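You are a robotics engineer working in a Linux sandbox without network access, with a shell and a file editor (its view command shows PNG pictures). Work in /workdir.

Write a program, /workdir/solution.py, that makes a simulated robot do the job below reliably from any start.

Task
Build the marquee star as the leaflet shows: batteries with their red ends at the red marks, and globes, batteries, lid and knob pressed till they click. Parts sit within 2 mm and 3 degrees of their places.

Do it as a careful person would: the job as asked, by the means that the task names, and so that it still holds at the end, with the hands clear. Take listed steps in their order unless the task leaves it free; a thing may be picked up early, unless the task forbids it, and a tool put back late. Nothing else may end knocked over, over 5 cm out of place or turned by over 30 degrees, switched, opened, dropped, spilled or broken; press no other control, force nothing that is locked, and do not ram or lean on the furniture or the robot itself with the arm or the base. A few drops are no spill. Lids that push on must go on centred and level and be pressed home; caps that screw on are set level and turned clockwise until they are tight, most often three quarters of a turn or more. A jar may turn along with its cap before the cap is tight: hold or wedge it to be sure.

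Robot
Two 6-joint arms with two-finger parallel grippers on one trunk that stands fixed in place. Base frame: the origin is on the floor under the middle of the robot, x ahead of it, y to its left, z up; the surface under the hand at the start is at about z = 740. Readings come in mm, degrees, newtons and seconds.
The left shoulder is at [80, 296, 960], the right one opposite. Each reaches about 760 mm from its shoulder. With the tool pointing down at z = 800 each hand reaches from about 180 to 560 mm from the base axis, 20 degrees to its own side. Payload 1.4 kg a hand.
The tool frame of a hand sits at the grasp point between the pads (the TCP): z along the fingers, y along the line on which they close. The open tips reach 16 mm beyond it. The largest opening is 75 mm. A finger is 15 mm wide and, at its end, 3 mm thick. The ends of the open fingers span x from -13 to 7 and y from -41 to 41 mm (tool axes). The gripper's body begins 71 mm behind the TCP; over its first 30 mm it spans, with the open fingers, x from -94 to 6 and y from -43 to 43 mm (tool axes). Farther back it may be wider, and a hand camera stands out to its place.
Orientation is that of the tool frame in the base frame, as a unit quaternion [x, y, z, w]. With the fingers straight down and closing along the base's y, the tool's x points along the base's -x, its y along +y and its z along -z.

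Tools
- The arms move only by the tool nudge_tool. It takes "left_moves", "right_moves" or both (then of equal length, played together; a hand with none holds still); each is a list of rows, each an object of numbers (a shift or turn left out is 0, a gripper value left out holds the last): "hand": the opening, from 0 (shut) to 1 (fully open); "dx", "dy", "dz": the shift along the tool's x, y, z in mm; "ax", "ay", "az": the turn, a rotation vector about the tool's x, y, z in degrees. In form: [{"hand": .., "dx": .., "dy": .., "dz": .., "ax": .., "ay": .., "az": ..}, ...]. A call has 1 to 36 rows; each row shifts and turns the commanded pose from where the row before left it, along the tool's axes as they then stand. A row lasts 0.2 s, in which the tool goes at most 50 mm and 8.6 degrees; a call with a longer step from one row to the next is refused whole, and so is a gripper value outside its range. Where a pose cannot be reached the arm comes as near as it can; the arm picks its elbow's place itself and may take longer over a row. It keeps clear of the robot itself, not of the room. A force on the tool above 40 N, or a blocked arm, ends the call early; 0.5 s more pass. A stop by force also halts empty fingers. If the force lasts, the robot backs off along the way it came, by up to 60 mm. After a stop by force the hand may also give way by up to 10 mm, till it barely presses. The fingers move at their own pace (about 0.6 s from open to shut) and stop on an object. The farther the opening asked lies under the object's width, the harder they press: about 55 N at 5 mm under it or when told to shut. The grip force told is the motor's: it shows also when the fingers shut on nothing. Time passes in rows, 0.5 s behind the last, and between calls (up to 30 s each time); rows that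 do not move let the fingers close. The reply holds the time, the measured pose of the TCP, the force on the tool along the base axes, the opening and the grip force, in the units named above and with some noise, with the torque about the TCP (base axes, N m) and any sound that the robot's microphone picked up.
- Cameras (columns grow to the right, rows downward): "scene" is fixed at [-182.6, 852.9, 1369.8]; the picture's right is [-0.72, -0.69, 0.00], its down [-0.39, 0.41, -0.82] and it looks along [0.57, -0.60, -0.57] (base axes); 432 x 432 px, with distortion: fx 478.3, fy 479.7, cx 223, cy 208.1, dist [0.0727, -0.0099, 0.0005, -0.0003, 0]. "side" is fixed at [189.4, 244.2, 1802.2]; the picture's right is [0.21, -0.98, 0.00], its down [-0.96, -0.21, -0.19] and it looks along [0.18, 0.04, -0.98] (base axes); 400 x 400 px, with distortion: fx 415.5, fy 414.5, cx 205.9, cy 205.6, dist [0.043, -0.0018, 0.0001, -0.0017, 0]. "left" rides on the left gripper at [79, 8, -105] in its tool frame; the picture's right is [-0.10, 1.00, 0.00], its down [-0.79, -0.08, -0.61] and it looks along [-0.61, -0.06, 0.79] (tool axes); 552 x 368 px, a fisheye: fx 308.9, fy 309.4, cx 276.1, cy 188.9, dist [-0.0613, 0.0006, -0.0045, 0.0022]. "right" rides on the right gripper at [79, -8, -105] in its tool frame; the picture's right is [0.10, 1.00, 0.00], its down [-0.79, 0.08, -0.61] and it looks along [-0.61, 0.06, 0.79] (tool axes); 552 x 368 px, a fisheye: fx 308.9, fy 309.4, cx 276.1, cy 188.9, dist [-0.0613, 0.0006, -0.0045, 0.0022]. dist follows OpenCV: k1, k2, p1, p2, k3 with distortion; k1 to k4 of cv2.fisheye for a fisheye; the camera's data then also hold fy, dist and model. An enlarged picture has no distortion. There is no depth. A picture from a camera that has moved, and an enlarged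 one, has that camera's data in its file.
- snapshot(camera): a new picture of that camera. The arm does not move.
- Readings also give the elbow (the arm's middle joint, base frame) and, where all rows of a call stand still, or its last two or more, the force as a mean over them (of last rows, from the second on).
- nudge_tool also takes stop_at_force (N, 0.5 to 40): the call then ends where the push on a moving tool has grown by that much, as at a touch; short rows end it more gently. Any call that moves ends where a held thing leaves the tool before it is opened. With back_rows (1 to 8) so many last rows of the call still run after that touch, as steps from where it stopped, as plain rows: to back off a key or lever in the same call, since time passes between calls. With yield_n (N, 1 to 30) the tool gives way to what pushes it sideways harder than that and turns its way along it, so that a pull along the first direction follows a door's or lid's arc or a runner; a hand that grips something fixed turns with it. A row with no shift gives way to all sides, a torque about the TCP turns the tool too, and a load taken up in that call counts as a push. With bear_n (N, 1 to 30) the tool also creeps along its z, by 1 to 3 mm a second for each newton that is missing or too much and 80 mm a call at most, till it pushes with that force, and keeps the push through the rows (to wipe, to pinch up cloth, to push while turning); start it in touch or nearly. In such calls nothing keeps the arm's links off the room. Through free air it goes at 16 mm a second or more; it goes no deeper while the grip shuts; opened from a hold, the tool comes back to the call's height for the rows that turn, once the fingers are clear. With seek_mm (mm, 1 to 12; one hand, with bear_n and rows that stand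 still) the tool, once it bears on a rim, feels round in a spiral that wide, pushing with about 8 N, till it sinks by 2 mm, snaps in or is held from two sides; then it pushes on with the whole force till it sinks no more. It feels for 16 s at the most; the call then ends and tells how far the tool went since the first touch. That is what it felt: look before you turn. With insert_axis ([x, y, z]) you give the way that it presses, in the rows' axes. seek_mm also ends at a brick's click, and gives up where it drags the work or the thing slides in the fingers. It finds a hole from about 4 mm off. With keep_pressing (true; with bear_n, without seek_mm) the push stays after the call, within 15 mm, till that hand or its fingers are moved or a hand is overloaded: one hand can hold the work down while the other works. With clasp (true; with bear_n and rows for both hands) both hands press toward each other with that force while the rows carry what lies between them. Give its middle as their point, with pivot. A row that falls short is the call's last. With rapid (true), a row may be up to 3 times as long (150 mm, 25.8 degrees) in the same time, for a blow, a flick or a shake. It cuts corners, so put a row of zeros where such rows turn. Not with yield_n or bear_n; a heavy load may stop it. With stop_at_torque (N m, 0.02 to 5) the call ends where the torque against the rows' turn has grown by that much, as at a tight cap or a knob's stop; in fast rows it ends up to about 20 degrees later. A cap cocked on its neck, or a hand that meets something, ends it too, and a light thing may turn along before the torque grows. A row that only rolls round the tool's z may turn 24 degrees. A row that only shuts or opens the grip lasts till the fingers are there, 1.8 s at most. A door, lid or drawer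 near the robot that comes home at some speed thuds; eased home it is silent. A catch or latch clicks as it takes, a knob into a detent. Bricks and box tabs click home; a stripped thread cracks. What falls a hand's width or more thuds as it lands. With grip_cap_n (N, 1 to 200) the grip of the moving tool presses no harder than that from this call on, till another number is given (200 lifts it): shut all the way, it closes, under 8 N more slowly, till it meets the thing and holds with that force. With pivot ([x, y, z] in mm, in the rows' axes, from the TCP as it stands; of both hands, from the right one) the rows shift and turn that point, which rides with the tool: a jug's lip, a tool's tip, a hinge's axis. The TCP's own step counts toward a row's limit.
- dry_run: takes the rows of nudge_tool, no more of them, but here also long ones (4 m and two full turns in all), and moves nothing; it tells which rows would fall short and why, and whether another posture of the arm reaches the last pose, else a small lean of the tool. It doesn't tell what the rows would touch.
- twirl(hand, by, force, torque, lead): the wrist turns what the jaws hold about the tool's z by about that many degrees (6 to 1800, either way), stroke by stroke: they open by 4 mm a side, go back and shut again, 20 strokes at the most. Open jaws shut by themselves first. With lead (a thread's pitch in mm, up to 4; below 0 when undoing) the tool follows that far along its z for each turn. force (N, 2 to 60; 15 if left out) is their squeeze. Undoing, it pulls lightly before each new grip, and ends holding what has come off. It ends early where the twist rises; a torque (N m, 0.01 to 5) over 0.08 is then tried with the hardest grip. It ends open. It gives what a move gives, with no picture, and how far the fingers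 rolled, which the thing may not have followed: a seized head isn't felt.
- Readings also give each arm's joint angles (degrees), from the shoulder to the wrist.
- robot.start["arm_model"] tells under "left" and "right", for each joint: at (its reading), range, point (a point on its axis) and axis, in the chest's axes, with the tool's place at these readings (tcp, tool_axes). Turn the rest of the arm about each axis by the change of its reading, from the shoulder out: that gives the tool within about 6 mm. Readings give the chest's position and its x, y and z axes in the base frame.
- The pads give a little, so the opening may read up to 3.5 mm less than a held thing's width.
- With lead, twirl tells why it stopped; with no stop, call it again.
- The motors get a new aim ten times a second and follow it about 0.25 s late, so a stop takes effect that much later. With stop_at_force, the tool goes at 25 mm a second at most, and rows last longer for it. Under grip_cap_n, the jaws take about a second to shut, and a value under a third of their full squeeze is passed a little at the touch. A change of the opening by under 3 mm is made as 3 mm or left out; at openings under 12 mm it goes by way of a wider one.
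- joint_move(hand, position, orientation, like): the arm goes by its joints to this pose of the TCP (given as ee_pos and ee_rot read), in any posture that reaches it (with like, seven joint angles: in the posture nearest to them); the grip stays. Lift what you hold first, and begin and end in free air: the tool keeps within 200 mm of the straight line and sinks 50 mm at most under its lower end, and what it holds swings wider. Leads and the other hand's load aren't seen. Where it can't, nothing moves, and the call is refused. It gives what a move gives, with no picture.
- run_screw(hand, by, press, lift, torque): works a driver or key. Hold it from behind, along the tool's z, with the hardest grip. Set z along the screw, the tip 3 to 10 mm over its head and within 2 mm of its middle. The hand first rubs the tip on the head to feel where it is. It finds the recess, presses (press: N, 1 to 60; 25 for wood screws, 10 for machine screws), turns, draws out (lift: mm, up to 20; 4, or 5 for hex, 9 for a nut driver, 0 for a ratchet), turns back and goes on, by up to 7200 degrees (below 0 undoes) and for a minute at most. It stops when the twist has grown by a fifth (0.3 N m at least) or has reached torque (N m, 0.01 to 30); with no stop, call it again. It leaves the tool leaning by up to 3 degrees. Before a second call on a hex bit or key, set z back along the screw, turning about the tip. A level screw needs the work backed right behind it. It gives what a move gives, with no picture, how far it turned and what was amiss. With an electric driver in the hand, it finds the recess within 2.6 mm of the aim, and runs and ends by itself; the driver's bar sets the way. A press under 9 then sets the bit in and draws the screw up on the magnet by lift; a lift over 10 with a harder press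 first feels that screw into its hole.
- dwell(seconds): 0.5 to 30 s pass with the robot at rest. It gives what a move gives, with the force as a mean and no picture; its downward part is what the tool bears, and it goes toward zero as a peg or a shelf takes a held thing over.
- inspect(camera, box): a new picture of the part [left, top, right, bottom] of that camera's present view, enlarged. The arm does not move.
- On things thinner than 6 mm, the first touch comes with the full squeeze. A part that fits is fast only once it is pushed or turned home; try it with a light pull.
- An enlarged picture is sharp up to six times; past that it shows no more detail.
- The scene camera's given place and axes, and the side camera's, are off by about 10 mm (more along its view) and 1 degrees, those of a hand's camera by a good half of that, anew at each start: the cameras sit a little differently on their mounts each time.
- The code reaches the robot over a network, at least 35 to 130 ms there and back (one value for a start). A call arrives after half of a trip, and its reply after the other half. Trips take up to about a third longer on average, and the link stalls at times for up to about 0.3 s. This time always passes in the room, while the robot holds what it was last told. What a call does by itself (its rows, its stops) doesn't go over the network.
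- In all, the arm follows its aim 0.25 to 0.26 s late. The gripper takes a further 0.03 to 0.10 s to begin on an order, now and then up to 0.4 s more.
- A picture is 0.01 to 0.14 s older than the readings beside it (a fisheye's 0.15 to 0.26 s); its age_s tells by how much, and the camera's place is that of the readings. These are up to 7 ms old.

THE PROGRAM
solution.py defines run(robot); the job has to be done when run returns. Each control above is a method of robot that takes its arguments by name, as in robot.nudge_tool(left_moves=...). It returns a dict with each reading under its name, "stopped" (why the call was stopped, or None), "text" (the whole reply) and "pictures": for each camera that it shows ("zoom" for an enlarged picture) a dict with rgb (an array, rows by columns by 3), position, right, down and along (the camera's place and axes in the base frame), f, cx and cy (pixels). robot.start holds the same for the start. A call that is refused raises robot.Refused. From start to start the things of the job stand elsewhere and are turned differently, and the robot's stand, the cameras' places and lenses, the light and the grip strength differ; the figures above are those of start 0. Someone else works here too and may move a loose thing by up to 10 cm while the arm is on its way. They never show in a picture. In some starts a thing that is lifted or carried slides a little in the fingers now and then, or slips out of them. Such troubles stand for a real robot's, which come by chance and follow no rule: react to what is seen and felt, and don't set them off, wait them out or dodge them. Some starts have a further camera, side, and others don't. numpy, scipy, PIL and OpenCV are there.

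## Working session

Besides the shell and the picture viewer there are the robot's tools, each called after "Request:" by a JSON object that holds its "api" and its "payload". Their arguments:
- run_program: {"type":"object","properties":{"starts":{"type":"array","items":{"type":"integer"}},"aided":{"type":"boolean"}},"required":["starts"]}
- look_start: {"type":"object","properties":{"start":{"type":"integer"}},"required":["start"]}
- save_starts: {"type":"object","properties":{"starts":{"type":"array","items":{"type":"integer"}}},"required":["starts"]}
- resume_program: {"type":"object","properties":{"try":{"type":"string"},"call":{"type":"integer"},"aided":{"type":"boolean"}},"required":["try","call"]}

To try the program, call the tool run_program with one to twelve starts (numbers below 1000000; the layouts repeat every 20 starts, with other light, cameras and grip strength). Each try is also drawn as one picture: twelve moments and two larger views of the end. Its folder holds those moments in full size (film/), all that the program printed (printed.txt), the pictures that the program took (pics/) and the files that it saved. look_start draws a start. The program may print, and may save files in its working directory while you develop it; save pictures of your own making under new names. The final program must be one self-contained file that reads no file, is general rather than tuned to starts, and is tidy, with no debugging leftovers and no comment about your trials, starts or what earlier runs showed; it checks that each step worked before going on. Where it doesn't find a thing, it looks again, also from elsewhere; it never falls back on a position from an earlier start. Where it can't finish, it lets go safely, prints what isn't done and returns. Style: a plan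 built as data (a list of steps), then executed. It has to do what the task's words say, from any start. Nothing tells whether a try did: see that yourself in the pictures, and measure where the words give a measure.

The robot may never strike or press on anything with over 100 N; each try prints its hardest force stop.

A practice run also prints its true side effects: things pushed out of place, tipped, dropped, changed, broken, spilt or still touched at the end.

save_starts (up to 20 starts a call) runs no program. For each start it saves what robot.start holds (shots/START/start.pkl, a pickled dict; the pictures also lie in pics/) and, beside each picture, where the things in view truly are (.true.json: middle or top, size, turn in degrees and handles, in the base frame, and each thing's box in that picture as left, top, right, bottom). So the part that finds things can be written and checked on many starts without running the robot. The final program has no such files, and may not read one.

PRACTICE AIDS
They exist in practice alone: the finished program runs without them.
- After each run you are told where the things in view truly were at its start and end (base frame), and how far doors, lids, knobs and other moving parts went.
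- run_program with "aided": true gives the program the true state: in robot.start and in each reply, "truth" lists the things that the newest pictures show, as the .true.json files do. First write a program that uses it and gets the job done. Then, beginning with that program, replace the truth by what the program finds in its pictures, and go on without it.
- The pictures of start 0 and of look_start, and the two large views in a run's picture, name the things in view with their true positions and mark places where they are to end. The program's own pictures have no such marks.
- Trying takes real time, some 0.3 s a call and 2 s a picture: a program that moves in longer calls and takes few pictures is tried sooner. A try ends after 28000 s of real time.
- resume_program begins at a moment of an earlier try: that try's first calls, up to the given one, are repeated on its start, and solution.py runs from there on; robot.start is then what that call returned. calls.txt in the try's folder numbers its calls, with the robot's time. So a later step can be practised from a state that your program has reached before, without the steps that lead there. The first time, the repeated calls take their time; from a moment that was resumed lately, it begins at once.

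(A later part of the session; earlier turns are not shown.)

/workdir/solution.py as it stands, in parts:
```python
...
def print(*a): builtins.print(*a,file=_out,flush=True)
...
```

```bash
cd /workdir; cat dev/m9*.py dev/harness.py dev/x1.py mont.py
```

```text
# ----------------------------------------------------------------------------
# Handling the parts
# ----------------------------------------------------------------------------

PRESSES = (7, 11, 15, 19, 24, 29)


def aligned(kind, tool, held, goal):
    """The tool pose nearest to a given one at which a part, so held, lies at its goal."""
    R = (tool @ held)[:3, :3]
    R = swing(R[:, 2], goal[:3, 2]) @ R
    if kind.period:
        spin = heading(goal[:3, :3].T @ R[:, 0])
        R = goal[:3, :3] @ rz(spin - wrap(spin, kind.period))
    return pose(goal[:3, 3], R) @ inv(held)


def close(A, B, within):
    return max(norm(A[:3, 3] - B[:3, 3]), turn_between(A, B)) < within


def describe(fit, guess):
    return f'share {fit.share:.2f} length {fit.length:.0f} off {untwist(inv(guess) @ fit.place)}'


class Builder(Bench):
    def seated(self):
        return [thing for thing in self.things if thing.seat is not None]

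    def loose(self, kind):
        return [thing for thing in self.found(kind) if thing.seat is None]

    def move_board(self, place):
        self.board.place = place
        for thing in self.seated():
            thing.place = place @ thing.seat

    def hover(self, arm, tool, width=None):
        if not close(raised(tool, HOVER), arm.tool, 60):
            arm.trim = 0.0
        self.use(arm).approach(raised(tool, HOVER), 9, self.ground(), width)

    def sight_board(self, arm, reach=6):
        """Fit the backboard with all that is on it."""
        solids = BOARD.solids + [solid.moved(thing.seat) for thing in self.seated() for solid in thing.kind.solids]
        guess = levelled(self.board.place, TABLE)
        shot = arm.picture(around(apply(guess, BOARD_MARKS), 15))
        fit = self.fit(arm, shot, solids, guess, [reach, reach, 3, 0.7, 0.7, 2], reach, [self.board, *self.seated()])
        note(f'board {describe(fit, guess)}', fit=fit)
        if fit.share > 0.6 and fit.length > 150:
            self.move_board(fit.place)
            return True
        return False

    def level(self, kind, place):
        """The height at which a part's origin rests there."""
        floor = TABLE + FELT * self.on_tray(place[:3, 3])
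        if kind is LINER:
            return min((floor, TABLE + 26, floor + 26), key=lambda height: abs(height - place[2, 3]))
        if kind is BATTERY:
            cradles = [at for holder in self.found(HOLDERS) for at in apply(holder.place, np.c_[CRADLES, [20] * 3])]
            return floor + kind.rest + 7 * any(norm(at - place[:3, 3]) < 15 for at in cradles)
        return floor + (17.6 if kind in GLOBES and place[2, 2] > 0.9 else kind.rest)

    def sight_part(self, arm, part, reach):
        """A part can only lie at certain heights; what it seems to lie off from them is the arm's error."""
        view, _ = arm.picture(around(apply(part.place, part.kind.points), reach + 6))
        guess = part.place
        for _ in range(2):
            fit = self.fit_resting(arm, (view, arm.camera), part.kind, guess, reach, [part])
            error = self.level(part.kind, fit.place) - fit.place[2, 3]
            note(f'sight {part.kind.name} {describe(fit, part.place)} at {fit.place[:3, 3]} axis {fit.place[:3, 2]} error {error:.1f}', fit=fit)
            if fit.share < 0.5 or abs(arm.trim + error) > 10:
                break
            arm.trim, guess, reach = arm.trim + error, raised(fit.place, error), 3
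            fit.place = guess
            if abs(error) < 2.5:
                break
        if not convincing(part.kind, fit):
            raise Trouble(f'the {part.kind.name} is not where it was')
        part.place = fit.place

    def sight_load(self, arm, seat=None):
        """See how the part sits in the fingers, and in the same picture just where its seat is."""
        part, grasp = arm.load
        guess = part.place
        points = apply(guess, part.kind.points)
        shot = arm.picture(around(points if seat is None else np.r_[points, apply(self.board.place @ seat, part.kind.points)], 6))
        fit = self.fit(arm, shot, part.kind.solids, guess, [1.5, 0.6, 1.5, 2, 5, 2], 5, [part], arm.tool[:3, :3])
        note(f'held {part.kind.name} {describe(fit, guess)} in tool {(inv(arm.tool) @ fit.place)[:3, 3]}', fit=fit)
        if fit.share < 0.4:
            raise Trouble(f'the {part.kind.name} is not in the hand as it should be')
        part.place, arm.load = fit.place, (part, inv(fit.place) @ arm.tool)
        if seat is not None and part.kind.small:
            fit = self.fit(arm, shot, BOARD.solids, self.board.place, [1, 1, 0.3, 0.1, 0.1, 0.3], 2.5, [self.board])
            note(f'seat {describe(fit, self.board.place)}', fit=fit)
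            if fit.share > 0.6:
                self.move_board(fit.place)

    def pick(self, part, leg):
        arm, kind, take = leg.arm, part.kind, leg.take
        for reach in (9, 4, 4):
            self.hover(arm, take, leg.width + 25)
            self.sight_part(arm, part, reach)
            planned, take = take, aligned(kind, take, inv(leg.grasp), part.place)
            cost = strain(arm, take, leg.width + SLACK, Ground([t for t in self.things if t is not part]))
            note(f'take changes by {untwist(inv(planned) @ take)} cost {cost:.1f}')
            if np.isinf(cost):
                raise Trouble(f'the {kind.name} has to be taken another way')
            if close(planned, take, 9):
                break
        arm.settle(take, HOVER, 1.5, (0, 0, 12), leg.width + SLACK, again=12)
        grasp = inv(part.place) @ arm.tool @ pose([0, (inv(arm.tool) @ take)[1, 3], 0])
        arm.grip(0)
        note(f'gripped width {arm.width} for {leg.width} miss {arm.miss(take)} force {arm.force}')
        if abs(arm.width + 1 - leg.width) > 3.5:
            raise Trouble(f'the fingers did not get hold of the {kind.name}')
        arm.load = part, grasp
        arm.plumb(HOVER)
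        note(f'lifted width {arm.width} force {arm.force}')

    def let_go(self, arm, width):
        arm.load = None
        arm.grip(width)
        arm.plumb(HOVER)

    def set_down(self, leg):
        arm = leg.arm
        part, _ = arm.load
        goal = leg.put @ inv(leg.grasp)
        self.hover(arm, leg.put)
        self.sight_load(arm)
        held = inv(arm.load[1])
        put = aligned(part.kind, leg.put, held, goal)
        options = [pose(goal[:3, 3], leg.put[:3, :3] @ turn(share * untwist(inv(leg.put) @ put)[3:])) @ pose(-held[:3, 3])
                   for share in (1, 0.7, 0.35, 0)]
        costs = strain(arm, np.array(options), leg.width + SLACK, self.ground())
        note(f'set-down changes by {untwist(inv(leg.put) @ put)} costs {costs} tilt {angle_between(goal[:3, 2], UP):.0f}')
        put = options[np.argmin(costs + [0, 1, 2, 3])]
        arm.approach(raised(put, 6), HOVER - 6)
        arm.plumb(-arm.miss(put, held[:3, 3])[2] - 7)
        note(f'set down miss {arm.miss(put, held[:3, 3])} force {arm.force}')
        arm.bear(-1 * UP, held[:3, 3], 2)
        note(f'relaxed miss {arm.miss(put, held[:3, 3])} force {arm.force}')
        self.let_go(arm, leg.width + SLACK)
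        if part.kind in GLOBES and goal[2, 2] > 0.9:
            part.place = pose(part.position - 17.6 * (part.place[:3, 2] - UP))
        part.place[2, 3] = self.level(part.kind, part.place)

    def press(self, arm, put, point, forces):
        for force in forces:
            clicked = arm.bear(-force * UP, point)
            note(f'press {force}: click {clicked} miss {arm.miss(put, point)} force {arm.force} width {arm.width}')
            if clicked:
                break
        arm.bear(0 * UP, point)
        note(f'relaxed miss {arm.miss(put, point)} force {arm.force}')
        return clicked

    def insert(self, leg, step):
        arm, put = leg.arm, leg.put
        part, _ = arm.load
        kind, clear = part.kind, part.kind.entry + 3
        self.hover(arm, put)
        self.sight_board(arm)
        height, tries = HOVER, 0
        while tries < 5:
            self.sight_load(arm, step.seat)
            held = inv(arm.load[1])
            planned, put = put, aligned(kind, put, held, self.board.place @ step.seat)
            point = held[:3, 3] + held[:3, 2] * kind.points[:, 2].min()
            cost = strain(arm, raised(put, 7.0 * (kind is BATTERY)), leg.width + SLACK, self.ground())
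            note(f'put changes by {untwist(inv(planned) @ put)} cost {cost:.1f} seen miss {untwist(inv(self.board.place @ step.seat) @ part.place)[:3]}')
            if height == HOVER or norm(arm.miss(put, point)[:2]) > 0.9 or turn_between(arm.tool, put) > 1.5:
                arm.settle(raised(put, clear), max(height - clear, 8), 0.7, point)
                tries += 0.4
                if height == HOVER:
                    height = clear
                    continue
            note(f'above miss {arm.miss(put, point)} force {arm.force}')
            clicked = arm.plumb(-arm.miss(put, point)[2] - 4 + 11 * (kind is BATTERY))
            note(f'down click {clicked} miss {arm.miss(put, point)} force {arm.force}')
            if kind is BATTERY or clicked:
                break
            clicked = arm.bear(-5 * UP, point)
            depth = arm.miss(put, point)[2]
            note(f'bear click {clicked} miss {arm.miss(put, point)} force {arm.force}')
            if clicked or depth < kind.entry / 2 or tries > 2:
                self.press(arm, put, point, PRESSES if step.clicks and not clicked else [6])
                break
            arm.bear(0 * UP, point, 2)
            arm.plumb(clear - depth + 2)
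            if not kind.small:
                self.sight_board(arm, 4)
            tries += 1
        self.let_go(arm, leg.width + SLACK)
        self.check(arm, part, step)
        if kind is BATTERY:
            top = pose(apply(part.place, [0, 0, 7.1]), put[:3, :3]) @ pose([0, 0, -16])
            arm.settle(raised(top, 4), HOVER - 4, 1, (0, 0, 16), 0)
            arm.plumb(-6)
            self.press(arm, top, (0, 0, 16), PRESSES)
            arm.plumb(HOVER)
            self.check(arm, part, step)
        part.seat = inv(self.board.place) @ part.place

    def check(self, arm, part, step):
        arm.approach(arm.tool, 9, width=OPEN)
        self.sight_board(arm)
        guess = aligned(part.kind, part.place, np.eye(4), self.board.place @ step.seat)
        shot = arm.picture(around(apply(guess, part.kind.points), 14))
        fit = self.fit(arm, shot, part.kind.solids, guess, [3, 3, 4, 4, 4, 4], 6, [part])
        note(f'check {part.kind.name} {describe(fit, guess)}', fit=fit)
        part.place = fit.place

    def install(self, step):
        for _ in range(7):
            seat = self.board.place @ step.seat
            part, leg = min(((part, first_leg(self.arms, self.things, part, seat)) for part in self.loose(step.kind)),
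                            key=lambda choice: choice[1].cost)
            note(f'LEG {step.title}: {leg.arm.name} cost {leg.cost:.1f} last {leg.last} w {leg.width} take {leg.take[:3, 3]} z {leg.take[:3, 2]} put {leg.put[:3, 3]} z {leg.put[:3, 2]}')
            if not np.isfinite(leg.cost):
                raise Trouble(f'no hand can get at the {step.kind.name}')
            if leg.last and step.kind is LINER:
                self.hover(leg.arm, leg.put, OPEN)
                self.sight_board(leg.arm)
            try:
                self.pick(part, leg)
            except Trouble as trouble:
                note(f'TROUBLE {trouble}')
                if 'another way' not in str(trouble):
                    raise
                continue
            if leg.last:
                return self.insert(leg, step)
            self.set_down(leg)
        raise Trouble('too many legs')


# ----------------------------------------------------------------------------
# The plan, in the leaflet's order. Seats are given in the backboard's frame
# ----------------------------------------------------------------------------

@dataclass
class Step:
    title: str
    kind: Kind
    seat: np.ndarray
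    clicks: bool


PLAN = [
    Step('glitter liner over the sockets', LINER, pose([0, 0, 9.4]), False),
    Step('rim round the liner', RIM, pose([0, 0, 3]), False),
    Step('white globe at the top', WHITE_GLOBE, pose([*SOCKETS[0], 29.5]), True),
    Step('pink globe on the left', PINK_GLOBE, pose([*SOCKETS[1], 29.5]), True),
    Step('pink globe on the right', PINK_GLOBE, pose([*SOCKETS[2], 29.5]), True),
    Step('white globe at the lower left', WHITE_GLOBE, pose([*SOCKETS[3], 29.5]), True),
    Step('white globe at the lower right', WHITE_GLOBE, pose([*SOCKETS[4], 29.5]), True),
    Step('middle battery', BATTERY, pose([*SLOTS[1], 13.5]), True),
    Step('upper battery', BATTERY, pose([*SLOTS[0], 13.5]), True),
    Step('lower battery', BATTERY, pose([*SLOTS[2], 13.5]), True),
    Step('battery lid', LID, pose([*SLOTS[1], 13]), True),
    Step('dimmer knob', KNOB, pose([*SHAFT, 9.5]), True),
]


# ---- dev harness
import builtins, pickle, time, traceback
np.set_printoptions(precision=2, suppress=True, linewidth=220)
_out=open('out.txt','w'); _n=[0]; _log=[]; _t=[0.0]; _t0=time.time()
def print(*a): builtins.print(*a,file=_out,flush=True)
def note(text, fit=None):
    tag=''
    if fit is not None and fit.length:
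        view,camera=fit.shot; _n[0]+=1; tag=f' [f{_n[0]:03d}]'
        im=(255*(view.image/255.)**0.7).astype(np.uint8)[:,:,::-1].copy()
        for u,ok in zip(view.project(apply(inv(camera)@fit.place,fit.outline.points)),fit.good): cv2.circle(im,tuple(np.int32((u+.5)*8-4)),7,(0,255,0) if ok else (0,0,255),-1,cv2.LINE_AA,3)
        cv2.putText(im,text[:60],(3,im.shape[0]-6),cv2.FONT_HERSHEY_SIMPLEX,0.5,(0,255,255),1,cv2.LINE_AA)
        cv2.imwrite(f'f{_n[0]:03d}.jpg',im,[cv2.IMWRITE_JPEG_QUALITY,85])
        _log.append(('fit',dict(n=_n[0],text=text,camera=camera,place=fit.place,call=_calls[0]),None))
    print(f'{_calls[0]:4d} {_t[0]:6.1f} {text}{tag}')
_calls=[0]
class _Spy:
    def __init__(s,r): s._r=r; s.start=r.start; s.Refused=r.Refused
    def __getattr__(s,name):
        def f(**kw):
            r=getattr(s._r,name)(**kw); _calls[0]+=1; _t[0]=r.get('time_s',_t[0])
            _log.append((name,kw,{k:(v if k!='pictures' else {a:{c:d for c,d in b.items() if c!='rgb'} for a,b in v.items()}) for k,v in r.items()}))
            odd=[l for l in r['text'].split('\n') if not l.startswith(('time_s','left_','right_','chest','left j','right j')) and 'of its own' not in l]
            if odd and name=='nudge_tool': note('REPLY '+' / '.join(odd))
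            return r
        return f
_KINDS={k.name:k for k in [*STOCK,HOLDERS,STAND]}
def dump(bench,name='state'):
    bench.arms[0].robot.dwell(seconds=0.5)
    arms=[{k:v for k,v in vars(a).items() if k not in('robot','load','lens')}|dict(lens=vars(a.lens)|dict(image=None),load=a.load and (bench.things.index(a.load[0]),a.load[1])) for a in bench.arms]
    pickle.dump(dict(things=[(t.kind.name,t.place,t.seat) for t in bench.things],arms=arms,calls=_calls[0]),open(name+'.pkl','wb'))
    note(f'CHECKPOINT {name}')
def restore(robot):
    import base64
    sts=[pickle.loads(base64.b64decode(x)) for x in _STATE]; S=robot.start
    def off(st):
        if 'left_ee_pos' in S: return sum(norm(tool_at(d['name'],d['readings'])[:3,3]-S[d['name']+'_ee_pos']) for d in st['arms'])
        return min(norm((tool_at(d['name'],d['readings'])@d['told_mount'])[:3,3]-p['position']) for d in st['arms'] for p in S['pictures'].values())
    st=min(sts,key=off); print('restored, off',off(st)); b=Builder.__new__(Builder); b.things=[]; b.arms=[]; b.cleared=True; _calls[0]=st['calls']
    for n,p,s in st['things']: t=Thing(_KINDS[n],p); t.seat=s; b.things.append(t)
    for d in st['arms']:
        a=Arm.__new__(Arm); a.trim=0.0; a.failures=[]; vars(a).update(d); a.robot=robot; a.lens=View.__new__(View); vars(a.lens).update(d['lens']); a.load=d['load'] and (b.things[d['load'][0]],d['load'][1]); b.arms.append(a)
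    return b
def run(robot):
    try: main(_Spy(robot))
    except BaseException: print(traceback.format_exc()); builtins.print(traceback.format_exc().strip().split('\n')[-1])
    print('real',time.time()-_t0,'cpu',time.process_time())
    pickle.dump(_log,open('log.pkl','wb'))
def main(robot):
    if _STATE: b=restore(robot)
    else:
        b=Builder(robot); b.survey(); dump(b,'c0')
        for t in b.things: print(t.kind.name,t.position,'yaw %.0f'%heading(t.place[:3,0]),'axis',t.place[:3,2])
    for i in ORDER:
        step=PLAN[i]
        if any(norm(t.seat[:3,3]-step.seat[:3,3])<6 and t.kind is step.kind for t in b.seated()): continue
        b.install(step); dump(b,f'c{i+1}')
ORDER=[1,2,3,4,5,6,11]
import sys, cv2, numpy as np
def mont(files, out, cols, w=None, labels=None):
    ims=[cv2.imread(f) if isinstance(f,str) else f for f in files]
    if w: ims=[cv2.resize(i,(w,int(i.shape[0]*w/i.shape[1])),interpolation=cv2.INTER_AREA if w<i.shape[1] else cv2.INTER_CUBIC) for i in ims]
    H=max(i.shape[0] for i in ims); W=max(i.shape[1] for i in ims)
    rows=(len(ims)+cols-1)//cols
    M=np.zeros((rows*H,cols*W,3),np.uint8)
    for k,i in enumerate(ims):
        r,c=divmod(k,cols); M[r*H:r*H+i.shape[0],c*W:c*W+i.shape[1]]=i
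        lab=labels[k] if labels else (files[k].split('/')[-1][:-4] if isinstance(files[k],str) else str(k))
        cv2.putText(M,lab,(c*W+3,r*H+14),cv2.FONT_HERSHEY_SIMPLEX,0.5,(0,255,255),1,cv2.LINE_AA)
    cv2.imwrite(out,M)
if __name__=='__main__':
    mont(sys.argv[4:],sys.argv[1],int(sys.argv[2]),int(sys.argv[3]) or None)
```

View /workdir/start0/pics/000_side.png

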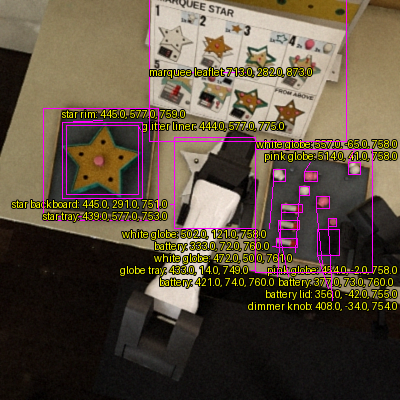

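View /workdir/start0/pics/000_scene.png

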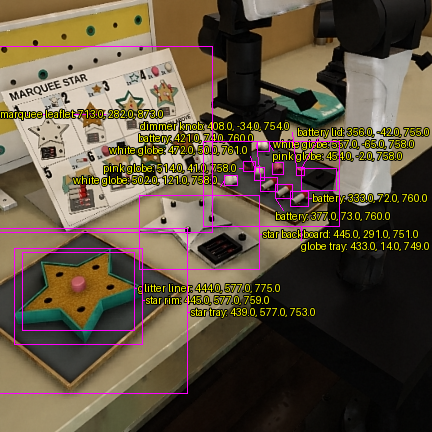

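```bash
cd /workdir; cp solution.py v/sol_x3.py; ls shots/1 shots/1/pics; python3 -c "
import json
d=json.load(open('shots/1/pics/000_scene.true.json'))
print(d.keys()); print(d['things'][0])
for t in d['things']: print(t['name'],t.get('box'))
"; df -h /workdir | tail -1; du -sh runs; ls runs | tail -30
```

```text
shots/1:
pics
start.pkl

shots/1/pics:
000_left.json
000_left.png
000_left.true.json
000_right.json
000_right.png
000_right.true.json
000_scene.json
000_scene.png
000_scene.true.json
000_side.json
000_side.png
000_side.true.json
dict_keys(['time_s', 'things'])
{'name': 'star backboard', 'centre': [324.0, 160.0, 751.0], 'size': [206.0, 268.0, 22.0], 'yaw': -97.0, 'tilt': 0, 'foot_top_z': [740.0, 762.0], 'box': [148, 165, 256, 226]}
star backboard [148, 165, 256, 226]
glitter liner [86, 233, 194, 315]
star rim [82, 242, 198, 328]
white globe [164, 140, 176, 150]
pink globe [208, 108, 217, 120]
white globe [214, 101, 225, 110]
white globe [203, 119, 215, 128]
pink globe [231, 108, 240, 119]
battery [260, 133, 273, 145]
battery [245, 129, 258, 141]
battery [230, 125, 243, 138]
battery lid [257, 119, 281, 137]
dimmer knob [270, 111, 277, 118]
globe tray [175, 97, 281, 162]
marquee leaflet [-4, 21, 154, 220]
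star tray [16, 225, 220, 360]
/dev/vda        252G  2.2G   80G   3% /
659M	runs
002_start0
003_start0
004_start0
005_start0
006_start11
006_start19
006_start3
007_start0
007_start3
008_start0
008_start3
009_start0
009_start3
009_start5
010_start5
011_start5
012_start0
012_start16
012_start3
012_start5
013_start0
013_start16
013_start3
013_start5
014_start0
015_start0
016_start0
017_start0
018_start3
019_start3
```

```bash
cd /workdir; cat > solution.py <<'E'
import cv2, numpy as np
def run(robot):
    T=robot.start['truth']
    def things(cam):
        t=T[cam] if isinstance(T,dict) else T
        return t
    print(type(T), str(T)[:600])
    for name,tag in (('marquee leaflet','leaf'),('star backboard','board')):
        p=robot.start['pictures']['scene']
        th=[t for t in (T if isinstance(T,list) else T['scene']) if t['name']==name][0]
        c=np.array(th['centre'])-p['position']; z=c@p['along']
        u,v=p['cx']+p['f']*(c@p['right'])/z, p['cy']+p['f']*(c@p['down'])/z
        h=p['f']*(230 if tag=='leaf' else 150)/z
        box=[int(max(0,u-h)),int(max(0,v-h)),int(min(431,u+h)),int(min(431,v+h))]
        r=robot.inspect(camera='scene',box=box)
        cv2.imwrite(tag+'.png',r['pictures']['zoom']['rgb'][:,:,::-1])
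E
```

```text
(no output)
```

Request:
{"api": "run_program", "payload": {"starts": [21,22,23,24,25,26,27,28], "aided": true}}

```text
start 21: the program ran to its end; ended at 0 s after 2 calls; force stops 0; side effects: none; picture: runs/020_start21/film.png
truly, at the start (base frame, mm): star backboard middle [324.0, 160.0, 751.0], turned -97.0 degrees; glitter liner middle [326.0, 454.0, 778.0], turned -90.0 degrees; star rim middle [309.0, 460.0, 759.0], turned 54.0 degrees; white globe middle [469.0, -4.0, 752.0], turned -16.0 degrees; pink globe middle [423.0, -192.0, 761.0], turned -98.0 degrees; white globe middle [426.0, -255.0, 758.0], turned 151.0 degrees; white globe middle [411.0, -135.0, 758.0], turned -60.0 degrees; pink globe middle [363.0, -219.0, 761.0], turned -98.0 degrees; battery middle [239.0, -106.0, 760.0], turned -98.0 degrees; battery middle [282.0, -112.0, 760.0], turned -98.0 degrees; battery middle [326.0, -118.0, 760.0], turned -98.0 degrees; battery lid middle [244.0, -188.0, 755.0], turned -111.0 degrees; dimmer knob middle [261.0, -261.0, 754.0], turned 8.0 degrees; globe tray middle [328.0, -179.0, 749.0], turned -98.0 degrees; marquee leaflet middle [644.0, 127.0, 873.0], turned -87.0 degrees
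truly, at the end (base frame, mm): star backboard middle [324.0, 160.0, 751.0], turned -97.0 degrees; glitter liner middle [326.0, 454.0, 778.0], turned -90.0 degrees; star rim middle [309.0, 460.0, 759.0], turned 54.0 degrees; white globe middle [469.0, -4.0, 752.0], turned -16.0 degrees; pink globe middle [423.0, -192.0, 761.0], turned -98.0 degrees; white globe middle [426.0, -255.0, 758.0], turned 151.0 degrees; white globe middle [411.0, -135.0, 758.0], turned -60.0 degrees; pink globe middle [363.0, -219.0, 761.0], turned -98.0 degrees; battery middle [239.0, -106.0, 760.0], turned -98.0 degrees; battery middle [282.0, -112.0, 760.0], turned -98.0 degrees; battery middle [326.0, -118.0, 760.0], turned -98.0 degrees; battery lid middle [244.0, -188.0, 755.0], turned -111.0 degrees; dimmer knob middle [261.0, -261.0, 754.0], turned 8.0 degrees; globe tray middle [328.0, -179.0, 749.0], turned -98.0 degrees; marquee leaflet middle [644.0, 127.0, 873.0], turned -87.0 degrees
<class 'list'> [{'name': 'star backboard', 'centre': [324.0, 160.0, 751.0], 'size': [206.0, 268.0, 22.0], 'yaw': -97.0, 'tilt': 0, 'foot_top_z': [740.0, 762.0]}, {'name': 'glitter liner', 'centre': [326.0, 454.0, 778.0], 'size': [189.0, 180.0, 19.0], 'yaw': -90.0, 'tilt': 6, 'foot_top_z': [757.0, 799.0]}, {'name': 'star rim', 'centre': [309.0, 460.0, 759.0], 'size': [205.0, 195.0, 26.0], 'yaw': 54.0, 'tilt': 0, 'foot_top_z': [746.0, 772.0]}, {'name': 'white globe', 'centre': [469.0, -4.0, 752.0], 'size': [25.0, 24.0, 30.0], 'yaw': -16.0, 'tilt': 90, 'foot_top_z': [740.0, 764.0]}, {'name': 'pink globe', 'cent

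start 22: the program crashed; ended at 0 s after 0 calls; force stops 0; side effects: none; picture: runs/020_start22/film.png
truly, at the start (base frame, mm): star backboard middle [458.0, 93.0, 751.0], turned -94.0 degrees; glitter liner middle [430.0, 366.0, 775.0], turned -97.0 degrees; star rim middle [431.0, 366.0, 759.0], turned -97.0 degrees; white globe middle [502.0, -97.0, 758.0], turned 119.0 degrees; pink globe middle [509.0, -123.0, 758.0], turned -59.0 degrees; white globe middle [566.0, -335.0, 752.0], turned -103.0 degrees; white globe middle [485.0, -145.0, 761.0], turned -86.0 degrees; pink globe middle [489.0, -215.0, 761.0], turned -86.0 degrees; battery middle [345.0, -129.0, 760.0], turned -86.0 degrees; battery middle [389.0, -126.0, 760.0], turned -86.0 degrees; battery middle [433.0, -123.0, 760.0], turned -86.0 degrees; battery lid middle [359.0, -221.0, 755.0], turned -50.0 degrees; dimmer knob middle [427.0, -216.0, 754.0], turned 171.0 degrees; globe tray middle [447.0, -183.0, 749.0], turned -86.0 degrees; star tray middle [426.0, 366.0, 753.0], turned -97.0 degrees
truly, at the end (base frame, mm): star backboard middle [458.0, 93.0, 751.0], turned -94.0 degrees; glitter liner middle [430.0, 366.0, 775.0], turned -97.0 degrees; star rim middle [431.0, 366.0, 759.0], turned -97.0 degrees; white globe middle [502.0, -97.0, 758.0], turned 119.0 degrees; pink globe middle [509.0, -123.0, 758.0], turned -59.0 degrees; white globe middle [566.0, -335.0, 752.0], turned -103.0 degrees; white globe middle [485.0, -145.0, 761.0], turned -86.0 degrees; pink globe middle [489.0, -215.0, 761.0], turned -86.0 degrees; battery middle [345.0, -129.0, 760.0], turned -86.0 degrees; battery middle [389.0, -126.0, 760.0], turned -86.0 degrees; battery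 middle [433.0, -123.0, 760.0], turned -86.0 degrees; battery lid middle [359.0, -221.0, 755.0], turned -50.0 degrees; dimmer knob middle [427.0, -216.0, 754.0], turned 171.0 degrees; globe tray middle [447.0, -183.0, 749.0], turned -86.0 degrees; star tray middle [426.0, 366.0, 753.0], turned -97.0 degrees
<class 'list'> [{'name': 'star backboard', 'centre': [458.0, 93.0, 751.0], 'size': [206.0, 268.0, 22.0], 'yaw': -94.0, 'tilt': 0, 'foot_top_z': [740.0, 762.0]}, {'name': 'glitter liner', 'centre': [430.0, 366.0, 775.0], 'size': [189.0, 180.0, 19.0], 'yaw': -97.0, 'tilt': 0, 'foot_top_z': [766.0, 785.0]}, {'name': 'star rim', 'centre': [431.0, 366.0, 759.0], 'size': [205.0, 195.0, 26.0], 'yaw': -97.0, 'tilt': 0, 'foot_top_z': [746.0, 772.0]}, {'name': 'white globe', 'centre': [502.0, -97.0, 758.0], 'size': [25.0, 24.0, 30.0], 'yaw': 119.0, 'tilt': 90, 'foot_top_z': [746.0, 770.0]}, {'name': 'pink globe', 'cen
Traceback (most recent call last):
  File "solution.py", line 10, in run
    th=[t for t in (T if isinstance(T,list) else T['scene']) if t['name']==name][0]
       ~~~~~~~~~~~~~~~~~~~~~~~~~~~~~~~~~~~~~~~~~~~~~~~~~~~~~~~~~~~~~~~~~~~~~~~~~^^^
IndexError: list index out of range

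start 23: the program crashed; ended at 0 s after 0 calls; force stops 0; side effects: none; picture: runs/020_start23/film.png
truly, at the start (base frame, mm): star backboard middle [468.0, 95.0, 751.0], turned -90.0 degrees; glitter liner middle [477.0, 374.0, 781.0], turned -77.0 degrees; star rim middle [489.0, 380.0, 759.0], turned -124.0 degrees; white globe middle [608.0, -108.0, 758.0], turned 151.0 degrees; pink globe middle [589.0, -163.0, 758.0], turned 88.0 degrees; white globe middle [565.0, -358.0, 753.0], turned -13.0 degrees; white globe middle [553.0, -105.0, 758.0], turned 138.0 degrees; pink globe middle [528.0, -205.0, 758.0], turned -132.0 degrees; battery middle [396.0, -135.0, 760.0], turned -90.0 degrees; battery middle [440.0, -135.0, 760.0], turned -90.0 degrees; battery middle [484.0, -135.0, 760.0], turned -90.0 degrees; battery lid middle [404.0, -233.0, 755.0], turned 14.0 degrees; dimmer knob middle [472.0, -222.0, 754.0], turned 98.0 degrees; globe tray middle [495.0, -195.0, 749.0], turned -90.0 degrees; star tray middle [474.0, 374.0, 753.0], turned -82.0 degrees
truly, at the end (base frame, mm): star backboard middle [468.0, 95.0, 751.0], turned -90.0 degrees; glitter liner middle [477.0, 374.0, 781.0], turned -77.0 degrees; star rim middle [489.0, 380.0, 759.0], turned -124.0 degrees; white globe middle [608.0, -108.0, 758.0], turned 151.0 degrees; pink globe middle [589.0, -163.0, 758.0], turned 88.0 degrees; white globe middle [565.0, -358.0, 753.0], turned -13.0 degrees; white globe middle [553.0, -105.0, 758.0], turned 138.0 degrees; pink globe middle [528.0, -205.0, 758.0], turned -132.0 degrees; battery middle [396.0, -135.0, 760.0], turned -90.0 degrees; battery middle [440.0, -135.0, 760.0], turned -90.0 degrees; battery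 middle [484.0, -135.0, 760.0], turned -90.0 degrees; battery lid middle [404.0, -233.0, 755.0], turned 14.0 degrees; dimmer knob middle [472.0, -222.0, 754.0], turned 98.0 degrees; globe tray middle [495.0, -195.0, 749.0], turned -90.0 degrees; star tray middle [474.0, 374.0, 753.0], turned -82.0 degrees
<class 'list'> [{'name': 'star backboard', 'centre': [468.0, 95.0, 751.0], 'size': [206.0, 268.0, 22.0], 'yaw': -90.0, 'tilt': 0, 'foot_top_z': [740.0, 762.0]}, {'name': 'glitter liner', 'centre': [477.0, 374.0, 781.0], 'size': [189.0, 180.0, 19.0], 'yaw': -77.0, 'tilt': 0, 'foot_top_z': [772.0, 791.0]}, {'name': 'star rim', 'centre': [489.0, 380.0, 759.0], 'size': [205.0, 195.0, 26.0], 'yaw': -124.0, 'tilt': 0, 'foot_top_z': [746.0, 772.0]}, {'name': 'white globe', 'centre': [608.0, -108.0, 758.0], 'size': [25.0, 24.0, 30.0], 'yaw': 151.0, 'tilt': 90, 'foot_top_z': [746.0, 770.0]}, {'name': 'pink globe', 'c
Traceback (most recent call last):
  File "solution.py", line 10, in run
    th=[t for t in (T if isinstance(T,list) else T['scene']) if t['name']==name][0]
       ~~~~~~~~~~~~~~~~~~~~~~~~~~~~~~~~~~~~~~~~~~~~~~~~~~~~~~~~~~~~~~~~~~~~~~~~~^^^
IndexError: list index out of range

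start 24: the program ran to its end; ended at 0 s after 2 calls; force stops 0; side effects: none; picture: runs/020_start24/film.png
truly, at the start (base frame, mm): star backboard middle [446.0, 241.0, 751.0], turned -90.0 degrees; glitter liner middle [435.0, 532.0, 775.0], turned -101.0 degrees; star rim middle [436.0, 532.0, 759.0], turned -101.0 degrees; white globe middle [492.0, 0.0, 758.0], turned -103.0 degrees; pink globe middle [547.0, -9.0, 758.0], turned -163.0 degrees; white globe middle [535.0, -162.0, 758.0], turned 102.0 degrees; white globe middle [471.0, -38.0, 761.0], turned -88.0 degrees; pink globe middle [473.0, -108.0, 761.0], turned -88.0 degrees; battery middle [331.0, -17.0, 760.0], turned -88.0 degrees; battery middle [375.0, -15.0, 760.0], turned -88.0 degrees; battery middle [419.0, -14.0, 760.0], turned -88.0 degrees; battery lid middle [356.0, -131.0, 755.0], turned -88.0 degrees; dimmer knob middle [450.0, -151.0, 754.0], turned -88.0 degrees; globe tray middle [432.0, -74.0, 749.0], turned -88.0 degrees; marquee leaflet middle [737.0, 242.0, 873.0], turned -94.0 degrees; star tray middle [431.0, 533.0, 753.0], turned -101.0 degrees
truly, at the end (base frame, mm): star backboard middle [446.0, 241.0, 751.0], turned -90.0 degrees; glitter liner middle [435.0, 532.0, 775.0], turned -101.0 degrees; star rim middle [436.0, 532.0, 759.0], turned -101.0 degrees; white globe middle [492.0, 0.0, 758.0], turned -103.0 degrees; pink globe middle [547.0, -9.0, 758.0], turned -163.0 degrees; white globe middle [535.0, -162.0, 758.0], turned 102.0 degrees; white globe middle [471.0, -38.0, 761.0], turned -88.0 degrees; pink globe middle [473.0, -108.0, 761.0], turned -88.0 degrees; battery middle [331.0, -17.0, 760.0], turned -88.0 degrees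; battery middle [375.0, -15.0, 760.0], turned -88.0 degrees; battery middle [419.0, -14.0, 760.0], turned -88.0 degrees; battery lid middle [356.0, -131.0, 755.0], turned -88.0 degrees; dimmer knob middle [450.0, -151.0, 754.0], turned -88.0 degrees; globe tray middle [432.0, -74.0, 749.0], turned -88.0 degrees; marquee leaflet middle [737.0, 242.0, 873.0], turned -94.0 degrees; star tray middle [431.0, 533.0, 753.0], turned -101.0 degrees
<class 'list'> [{'name': 'star backboard', 'centre': [446.0, 241.0, 751.0], 'size': [206.0, 268.0, 22.0], 'yaw': -90.0, 'tilt': 0, 'foot_top_z': [740.0, 762.0]}, {'name': 'glitter liner', 'centre': [435.0, 532.0, 775.0], 'size': [189.0, 180.0, 19.0], 'yaw': -101.0, 'tilt': 0, 'foot_top_z': [766.0, 785.0]}, {'name': 'star rim', 'centre': [436.0, 532.0, 759.0], 'size': [205.0, 195.0, 26.0], 'yaw': -101.0, 'tilt': 0, 'foot_top_z': [746.0, 772.0]}, {'name': 'white globe', 'centre': [492.0, 0.0, 758.0], 'size': [25.0, 24.0, 30.0], 'yaw': -103.0, 'tilt': 90, 'foot_top_z': [741.0, 775.0]}, {'name': 'pink globe', 'c

start 25: the program crashed; ended at 0 s after 0 calls; force stops 0; side effects: none; picture: runs/020_start25/film.png
truly, at the start (base frame, mm): star backboard middle [353.0, 127.0, 751.0], turned -89.0 degrees; glitter liner middle [380.0, 448.0, 775.0], turned -87.0 degrees; star rim middle [381.0, 448.0, 759.0], turned -87.0 degrees; white globe middle [482.0, -61.0, 759.0], turned -147.0 degrees; pink globe middle [561.0, -174.0, 752.0], turned 2.0 degrees; white globe middle [512.0, -393.0, 752.0], turned 83.0 degrees; white globe middle [404.0, -137.0, 758.0], turned -161.0 degrees; pink globe middle [446.0, -203.0, 758.0], turned 99.0 degrees; battery middle [296.0, -85.0, 760.0], turned -90.0 degrees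; battery middle [340.0, -85.0, 760.0], turned -90.0 degrees; battery middle [384.0, -85.0, 760.0], turned -90.0 degrees; battery lid middle [317.0, -200.0, 755.0], turned -90.0 degrees; dimmer knob middle [381.0, -243.0, 754.0], turned -116.0 degrees; globe tray middle [395.0, -145.0, 749.0], turned -90.0 degrees
truly, at the end (base frame, mm): star backboard middle [353.0, 127.0, 751.0], turned -89.0 degrees; glitter liner middle [380.0, 448.0, 775.0], turned -87.0 degrees; star rim middle [381.0, 448.0, 759.0], turned -87.0 degrees; white globe middle [482.0, -61.0, 759.0], turned -147.0 degrees; pink globe middle [561.0, -174.0, 752.0], turned 2.0 degrees; white globe middle [512.0, -393.0, 752.0], turned 83.0 degrees; white globe middle [404.0, -137.0, 758.0], turned -161.0 degrees; pink globe middle [446.0, -203.0, 758.0], turned 99.0 degrees; battery middle [296.0, -85.0, 760.0], turned -90.0 degrees; battery middle [340.0, -85.0, 760.0], turned -90.0 degrees; battery middle [384.0, -85.0, 760.0], turned -90.0 degrees; battery lid middle [317.0, -200.0, 755.0], turned -90.0 degrees; dimmer knob middle [381.0, -243.0, 754.0], turned -116.0 degrees; globe tray middle [395.0, -145.0, 749.0], turned -90.0 degrees
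<class 'list'> [{'name': 'star backboard', 'centre': [353.0, 127.0, 751.0], 'size': [206.0, 268.0, 22.0], 'yaw': -89.0, 'tilt': 0, 'foot_top_z': [740.0, 762.0]}, {'name': 'glitter liner', 'centre': [380.0, 448.0, 775.0], 'size': [189.0, 180.0, 19.0], 'yaw': -87.0, 'tilt': 0, 'foot_top_z': [766.0, 785.0]}, {'name': 'star rim', 'centre': [381.0, 448.0, 759.0], 'size': [205.0, 195.0, 26.0], 'yaw': -87.0, 'tilt': 0, 'foot_top_z': [746.0, 772.0]}, {'name': 'white globe', 'centre': [482.0, -61.0, 759.0], 'size': [25.0, 24.0, 30.0], 'yaw': -147.0, 'tilt': 97, 'foot_top_z': [745.0, 772.0]}, {'name': 'pink globe', 'c
Traceback (most recent call last):
  File "solution.py", line 10, in run
    th=[t for t in (T if isinstance(T,list) else T['scene']) if t['name']==name][0]
       ~~~~~~~~~~~~~~~~~~~~~~~~~~~~~~~~~~~~~~~~~~~~~~~~~~~~~~~~~~~~~~~~~~~~~~~~~^^^
IndexError: list index out of range

start 26: the program crashed; ended at 0 s after 0 calls; force stops 0; side effects: none; picture: runs/020_start26/film.png
truly, at the start (base frame, mm): star backboard middle [511.0, 83.0, 751.0], turned -85.0 degrees; glitter liner middle [450.0, 387.0, 781.0], turned -72.0 degrees; star rim middle [437.0, 365.0, 759.0], turned 71.0 degrees; white globe middle [561.0, -114.0, 761.0], turned -79.0 degrees; pink globe middle [545.0, -189.0, 758.0], turned 29.0 degrees; white globe middle [616.0, -233.0, 759.0], turned -134.0 degrees; white globe middle [514.0, -135.0, 758.0], turned 57.0 degrees; pink globe middle [495.0, -291.0, 758.0], turned 141.0 degrees; battery middle [373.0, -160.0, 760.0], turned -79.0 degrees; battery middle [416.0, -152.0, 760.0], turned -79.0 degrees; battery middle [459.0, -143.0, 760.0], turned -79.0 degrees; battery lid middle [406.0, -263.0, 755.0],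 turned 87.0 degrees; dimmer knob middle [465.0, -239.0, 754.0], turned -115.0 degrees; globe tray middle [481.0, -200.0, 749.0], turned -79.0 degrees; star tray middle [461.0, 377.0, 753.0], turned -91.0 degrees
truly, at the end (base frame, mm): star backboard middle [511.0, 83.0, 751.0], turned -85.0 degrees; glitter liner middle [450.0, 387.0, 781.0], turned -72.0 degrees; star rim middle [437.0, 365.0, 759.0], turned 71.0 degrees; white globe middle [561.0, -114.0, 761.0], turned -79.0 degrees; pink globe middle [545.0, -189.0, 758.0], turned 29.0 degrees; white globe middle [616.0, -233.0, 759.0], turned -134.0 degrees; white globe middle [514.0, -135.0, 758.0], turned 57.0 degrees; pink globe middle [495.0, -291.0, 758.0], turned 141.0 degrees; battery middle [373.0, -160.0, 760.0], turned -79.0 degrees; battery middle [416.0, -152.0, 760.0], turned -79.0 degrees; battery middle [459.0, -143.0, 760.0], turned -79.0 degrees; battery lid middle [406.0, -263.0, 755.0], turned 87.0 degrees; dimmer knob middle [465.0, -239.0, 754.0], turned -115.0 degrees; globe tray middle [481.0, -200.0, 749.0], turned -79.0 degrees; star tray middle [461.0, 377.0, 753.0], turned -91.0 degrees
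<class 'list'> [{'name': 'star backboard', 'centre': [511.0, 83.0, 751.0], 'size': [206.0, 268.0, 22.0], 'yaw': -85.0, 'tilt': 0, 'foot_top_z': [740.0, 762.0]}, {'name': 'glitter liner', 'centre': [450.0, 387.0, 781.0], 'size': [189.0, 180.0, 19.0], 'yaw': -72.0, 'tilt': 0, 'foot_top_z': [772.0, 791.0]}, {'name': 'star rim', 'centre': [437.0, 365.0, 759.0], 'size': [205.0, 195.0, 26.0], 'yaw': 71.0, 'tilt': 0, 'foot_top_z': [746.0, 772.0]}, {'name': 'white globe', 'centre': [561.0, -114.0, 761.0], 'size': [25.0, 24.0, 30.0], 'yaw': -79.0, 'tilt': 0, 'foot_top_z': [746.0, 775.0]}, {'name': 'pink globe', 'cent
Traceback (most recent call last):
  File "solution.py", line 10, in run
    th=[t for t in (T if isinstance(T,list) else T['scene']) if t['name']==name][0]
       ~~~~~~~~~~~~~~~~~~~~~~~~~~~~~~~~~~~~~~~~~~~~~~~~~~~~~~~~~~~~~~~~~~~~~~~~~^^^
IndexError: list index out of range

start 27: the program crashed; ended at 0 s after 0 calls; force stops 0; side effects: none; picture: runs/020_start27/film.png
truly, at the start (base frame, mm): star backboard middle [454.0, 292.0, 751.0], turned -80.0 degrees; glitter liner middle [438.0, 594.0, 781.0], turned -83.0 degrees; star rim middle [395.0, 580.0, 759.0], turned 169.0 degrees; white globe middle [529.0, 69.0, 758.0], turned -58.0 degrees; pink globe middle [576.0, 26.0, 758.0], turned -7.0 degrees; white globe middle [572.0, -76.0, 758.0], turned 15.0 degrees; white globe middle [488.0, 124.0, 758.0], turned -34.0 degrees; pink globe middle [469.0, -16.0, 758.0], turned -34.0 degrees; battery middle [360.0, 75.0, 760.0], turned -91.0 degrees; battery middle [404.0, 75.0, 760.0], turned -91.0 degrees; battery middle [448.0, 74.0, 760.0], turned -91.0 degrees; battery lid middle [379.0, -40.0, 755.0], turned -91.0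 degrees; dimmer knob middle [433.0, -78.0, 754.0], turned -45.0 degrees; globe tray middle [458.0, 13.0, 749.0], turned -91.0 degrees; folded teal t-shirt middle [630.0, -355.0, 771.0], turned -89.0 degrees; folded teal t-shirt middle [640.0, -351.0, 750.0], turned -91.0 degrees
truly, at the end (base frame, mm): star backboard middle [454.0, 292.0, 751.0], turned -80.0 degrees; glitter liner middle [438.0, 594.0, 781.0], turned -83.0 degrees; star rim middle [395.0, 580.0, 759.0], turned 169.0 degrees; white globe middle [529.0, 69.0, 758.0], turned -58.0 degrees; pink globe middle [576.0, 26.0, 758.0], turned -7.0 degrees; white globe middle [572.0, -76.0, 758.0], turned 15.0 degrees; white globe middle [488.0, 124.0, 758.0], turned -34.0 degrees; pink globe middle [469.0, -16.0, 758.0], turned -34.0 degrees; battery middle [360.0, 75.0, 760.0], turned -91.0 degrees; battery middle [404.0, 75.0, 760.0], turned -91.0 degrees; battery middle [448.0, 74.0, 760.0], turned -91.0 degrees; battery lid middle [379.0, -40.0, 755.0], turned -91.0 degrees; dimmer knob middle [433.0, -78.0, 754.0], turned -45.0 degrees; globe tray middle [458.0, 13.0, 749.0], turned -91.0 degrees; folded teal t-shirt middle [630.0, -355.0, 771.0], turned -89.0 degrees; folded teal t-shirt middle [640.0, -351.0, 750.0], turned -91.0 degrees
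<class 'list'> [{'name': 'star backboard', 'centre': [454.0, 292.0, 751.0], 'size': [206.0, 268.0, 22.0], 'yaw': -80.0, 'tilt': 0, 'foot_top_z': [740.0, 762.0]}, {'name': 'glitter liner', 'centre': [438.0, 594.0, 781.0], 'size': [189.0, 180.0, 19.0], 'yaw': -83.0, 'tilt': 0, 'foot_top_z': [772.0, 791.0]}, {'name': 'star rim', 'centre': [395.0, 580.0, 759.0], 'size': [205.0, 195.0, 26.0], 'yaw': 169.0, 'tilt': 0, 'foot_top_z': [746.0, 772.0]}, {'name': 'white globe', 'centre': [529.0, 69.0, 758.0], 'size': [25.0, 24.0, 30.0], 'yaw': -58.0, 'tilt': 90, 'foot_top_z': [746.0, 770.0]}, {'name': 'pink globe', 'cen
Traceback (most recent call last):
  File "solution.py", line 10, in run
    th=[t for t in (T if isinstance(T,list) else T['scene']) if t['name']==name][0]
       ~~~~~~~~~~~~~~~~~~~~~~~~~~~~~~~~~~~~~~~~~~~~~~~~~~~~~~~~~~~~~~~~~~~~~~~~~^^^
IndexError: list index out of range

start 28: the program crashed; ended at 0 s after 0 calls; force stops 0; side effects: none; picture: runs/020_start28/film.png
truly, at the start (base frame, mm): star backboard middle [498.0, 290.0, 751.0], turned -90.0 degrees; glitter liner middle [462.0, 555.0, 775.0], turned -91.0 degrees; star rim middle [462.0, 555.0, 759.0], turned -91.0 degrees; white globe middle [607.0, 36.0, 758.0], turned 83.0 degrees; pink globe middle [579.0, -3.0, 761.0], turned -95.0 degrees; white globe middle [543.0, -76.0, 758.0], turned -154.0 degrees; white globe middle [531.0, 21.0, 758.0], turned 154.0 degrees; pink globe middle [488.0, -24.0, 758.0], turned -104.0 degrees; battery middle [391.0, 75.0, 760.0], turned -95.0 degrees; battery middle [435.0, 71.0, 760.0], turned -95.0 degrees; battery middle [479.0, 67.0, 760.0], turned -95.0 degrees; battery lid middle [402.0, -42.0, 755.0], turned -95.0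 degrees; dimmer knob middle [470.0, -68.0, 754.0], turned -95.0 degrees; globe tray middle [484.0, 6.0, 749.0], turned -95.0 degrees; star tray middle [457.0, 555.0, 753.0], turned -91.0 degrees
truly, at the end (base frame, mm): star backboard middle [498.0, 290.0, 751.0], turned -90.0 degrees; glitter liner middle [462.0, 555.0, 775.0], turned -91.0 degrees; star rim middle [462.0, 555.0, 759.0], turned -91.0 degrees; white globe middle [607.0, 36.0, 758.0], turned 83.0 degrees; pink globe middle [579.0, -3.0, 761.0], turned -95.0 degrees; white globe middle [543.0, -76.0, 758.0], turned -154.0 degrees; white globe middle [531.0, 21.0, 758.0], turned 154.0 degrees; pink globe middle [488.0, -24.0, 758.0], turned -104.0 degrees; battery middle [391.0, 75.0, 760.0], turned -95.0 degrees; battery middle [435.0, 71.0, 760.0], turned -95.0 degrees; battery middle [479.0, 67.0, 760.0], turned -95.0 degrees; battery lid middle [402.0, -42.0, 755.0], turned -95.0 degrees; dimmer knob middle [470.0, -68.0, 754.0], turned -95.0 degrees; globe tray middle [484.0, 6.0, 749.0], turned -95.0 degrees; star tray middle [457.0, 555.0, 753.0], turned -91.0 degrees
<class 'list'> [{'name': 'star backboard', 'centre': [498.0, 290.0, 751.0], 'size': [206.0, 268.0, 22.0], 'yaw': -90.0, 'tilt': 0, 'foot_top_z': [740.0, 762.0]}, {'name': 'glitter liner', 'centre': [462.0, 555.0, 775.0], 'size': [189.0, 180.0, 19.0], 'yaw': -91.0, 'tilt': 0, 'foot_top_z': [766.0, 785.0]}, {'name': 'star rim', 'centre': [462.0, 555.0, 759.0], 'size': [205.0, 195.0, 26.0], 'yaw': -91.0, 'tilt': 0, 'foot_top_z': [746.0, 772.0]}, {'name': 'white globe', 'centre': [607.0, 36.0, 758.0], 'size': [25.0, 24.0, 30.0], 'yaw': 83.0, 'tilt': 90, 'foot_top_z': [746.0, 770.0]}, {'name': 'pink globe', 'cent
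Traceback (most recent call last):
  File "solution.py", line 10, in run
    th=[t for t in (T if isinstance(T,list) else T['scene']) if t['name']==name][0]
       ~~~~~~~~~~~~~~~~~~~~~~~~~~~~~~~~~~~~~~~~~~~~~~~~~~~~~~~~~~~~~~~~~~~~~~~~~^^^
IndexError: list index out of range
```

```bash
cd /workdir; grep -H "confirm leaflet True" runs/013*/out.txt | sed 's/out.txt.*\[f/f/; s/\]/.jpg/' > v/l.txt; cat v/l.txt; python3 mont.py v/a.png 3 560 runs/020_start21/leaf.png runs/020_start24/leaf.png $(cat v/l.txt); python3 mont.py v/b.png 2 400 runs/020_start21/board.png runs/020_start24/board.png
```

```text
runs/013_start0/f019.jpg
runs/013_start16/f020.jpg
runs/013_start3/f020.jpg
runs/013_start5/f021.jpg
```

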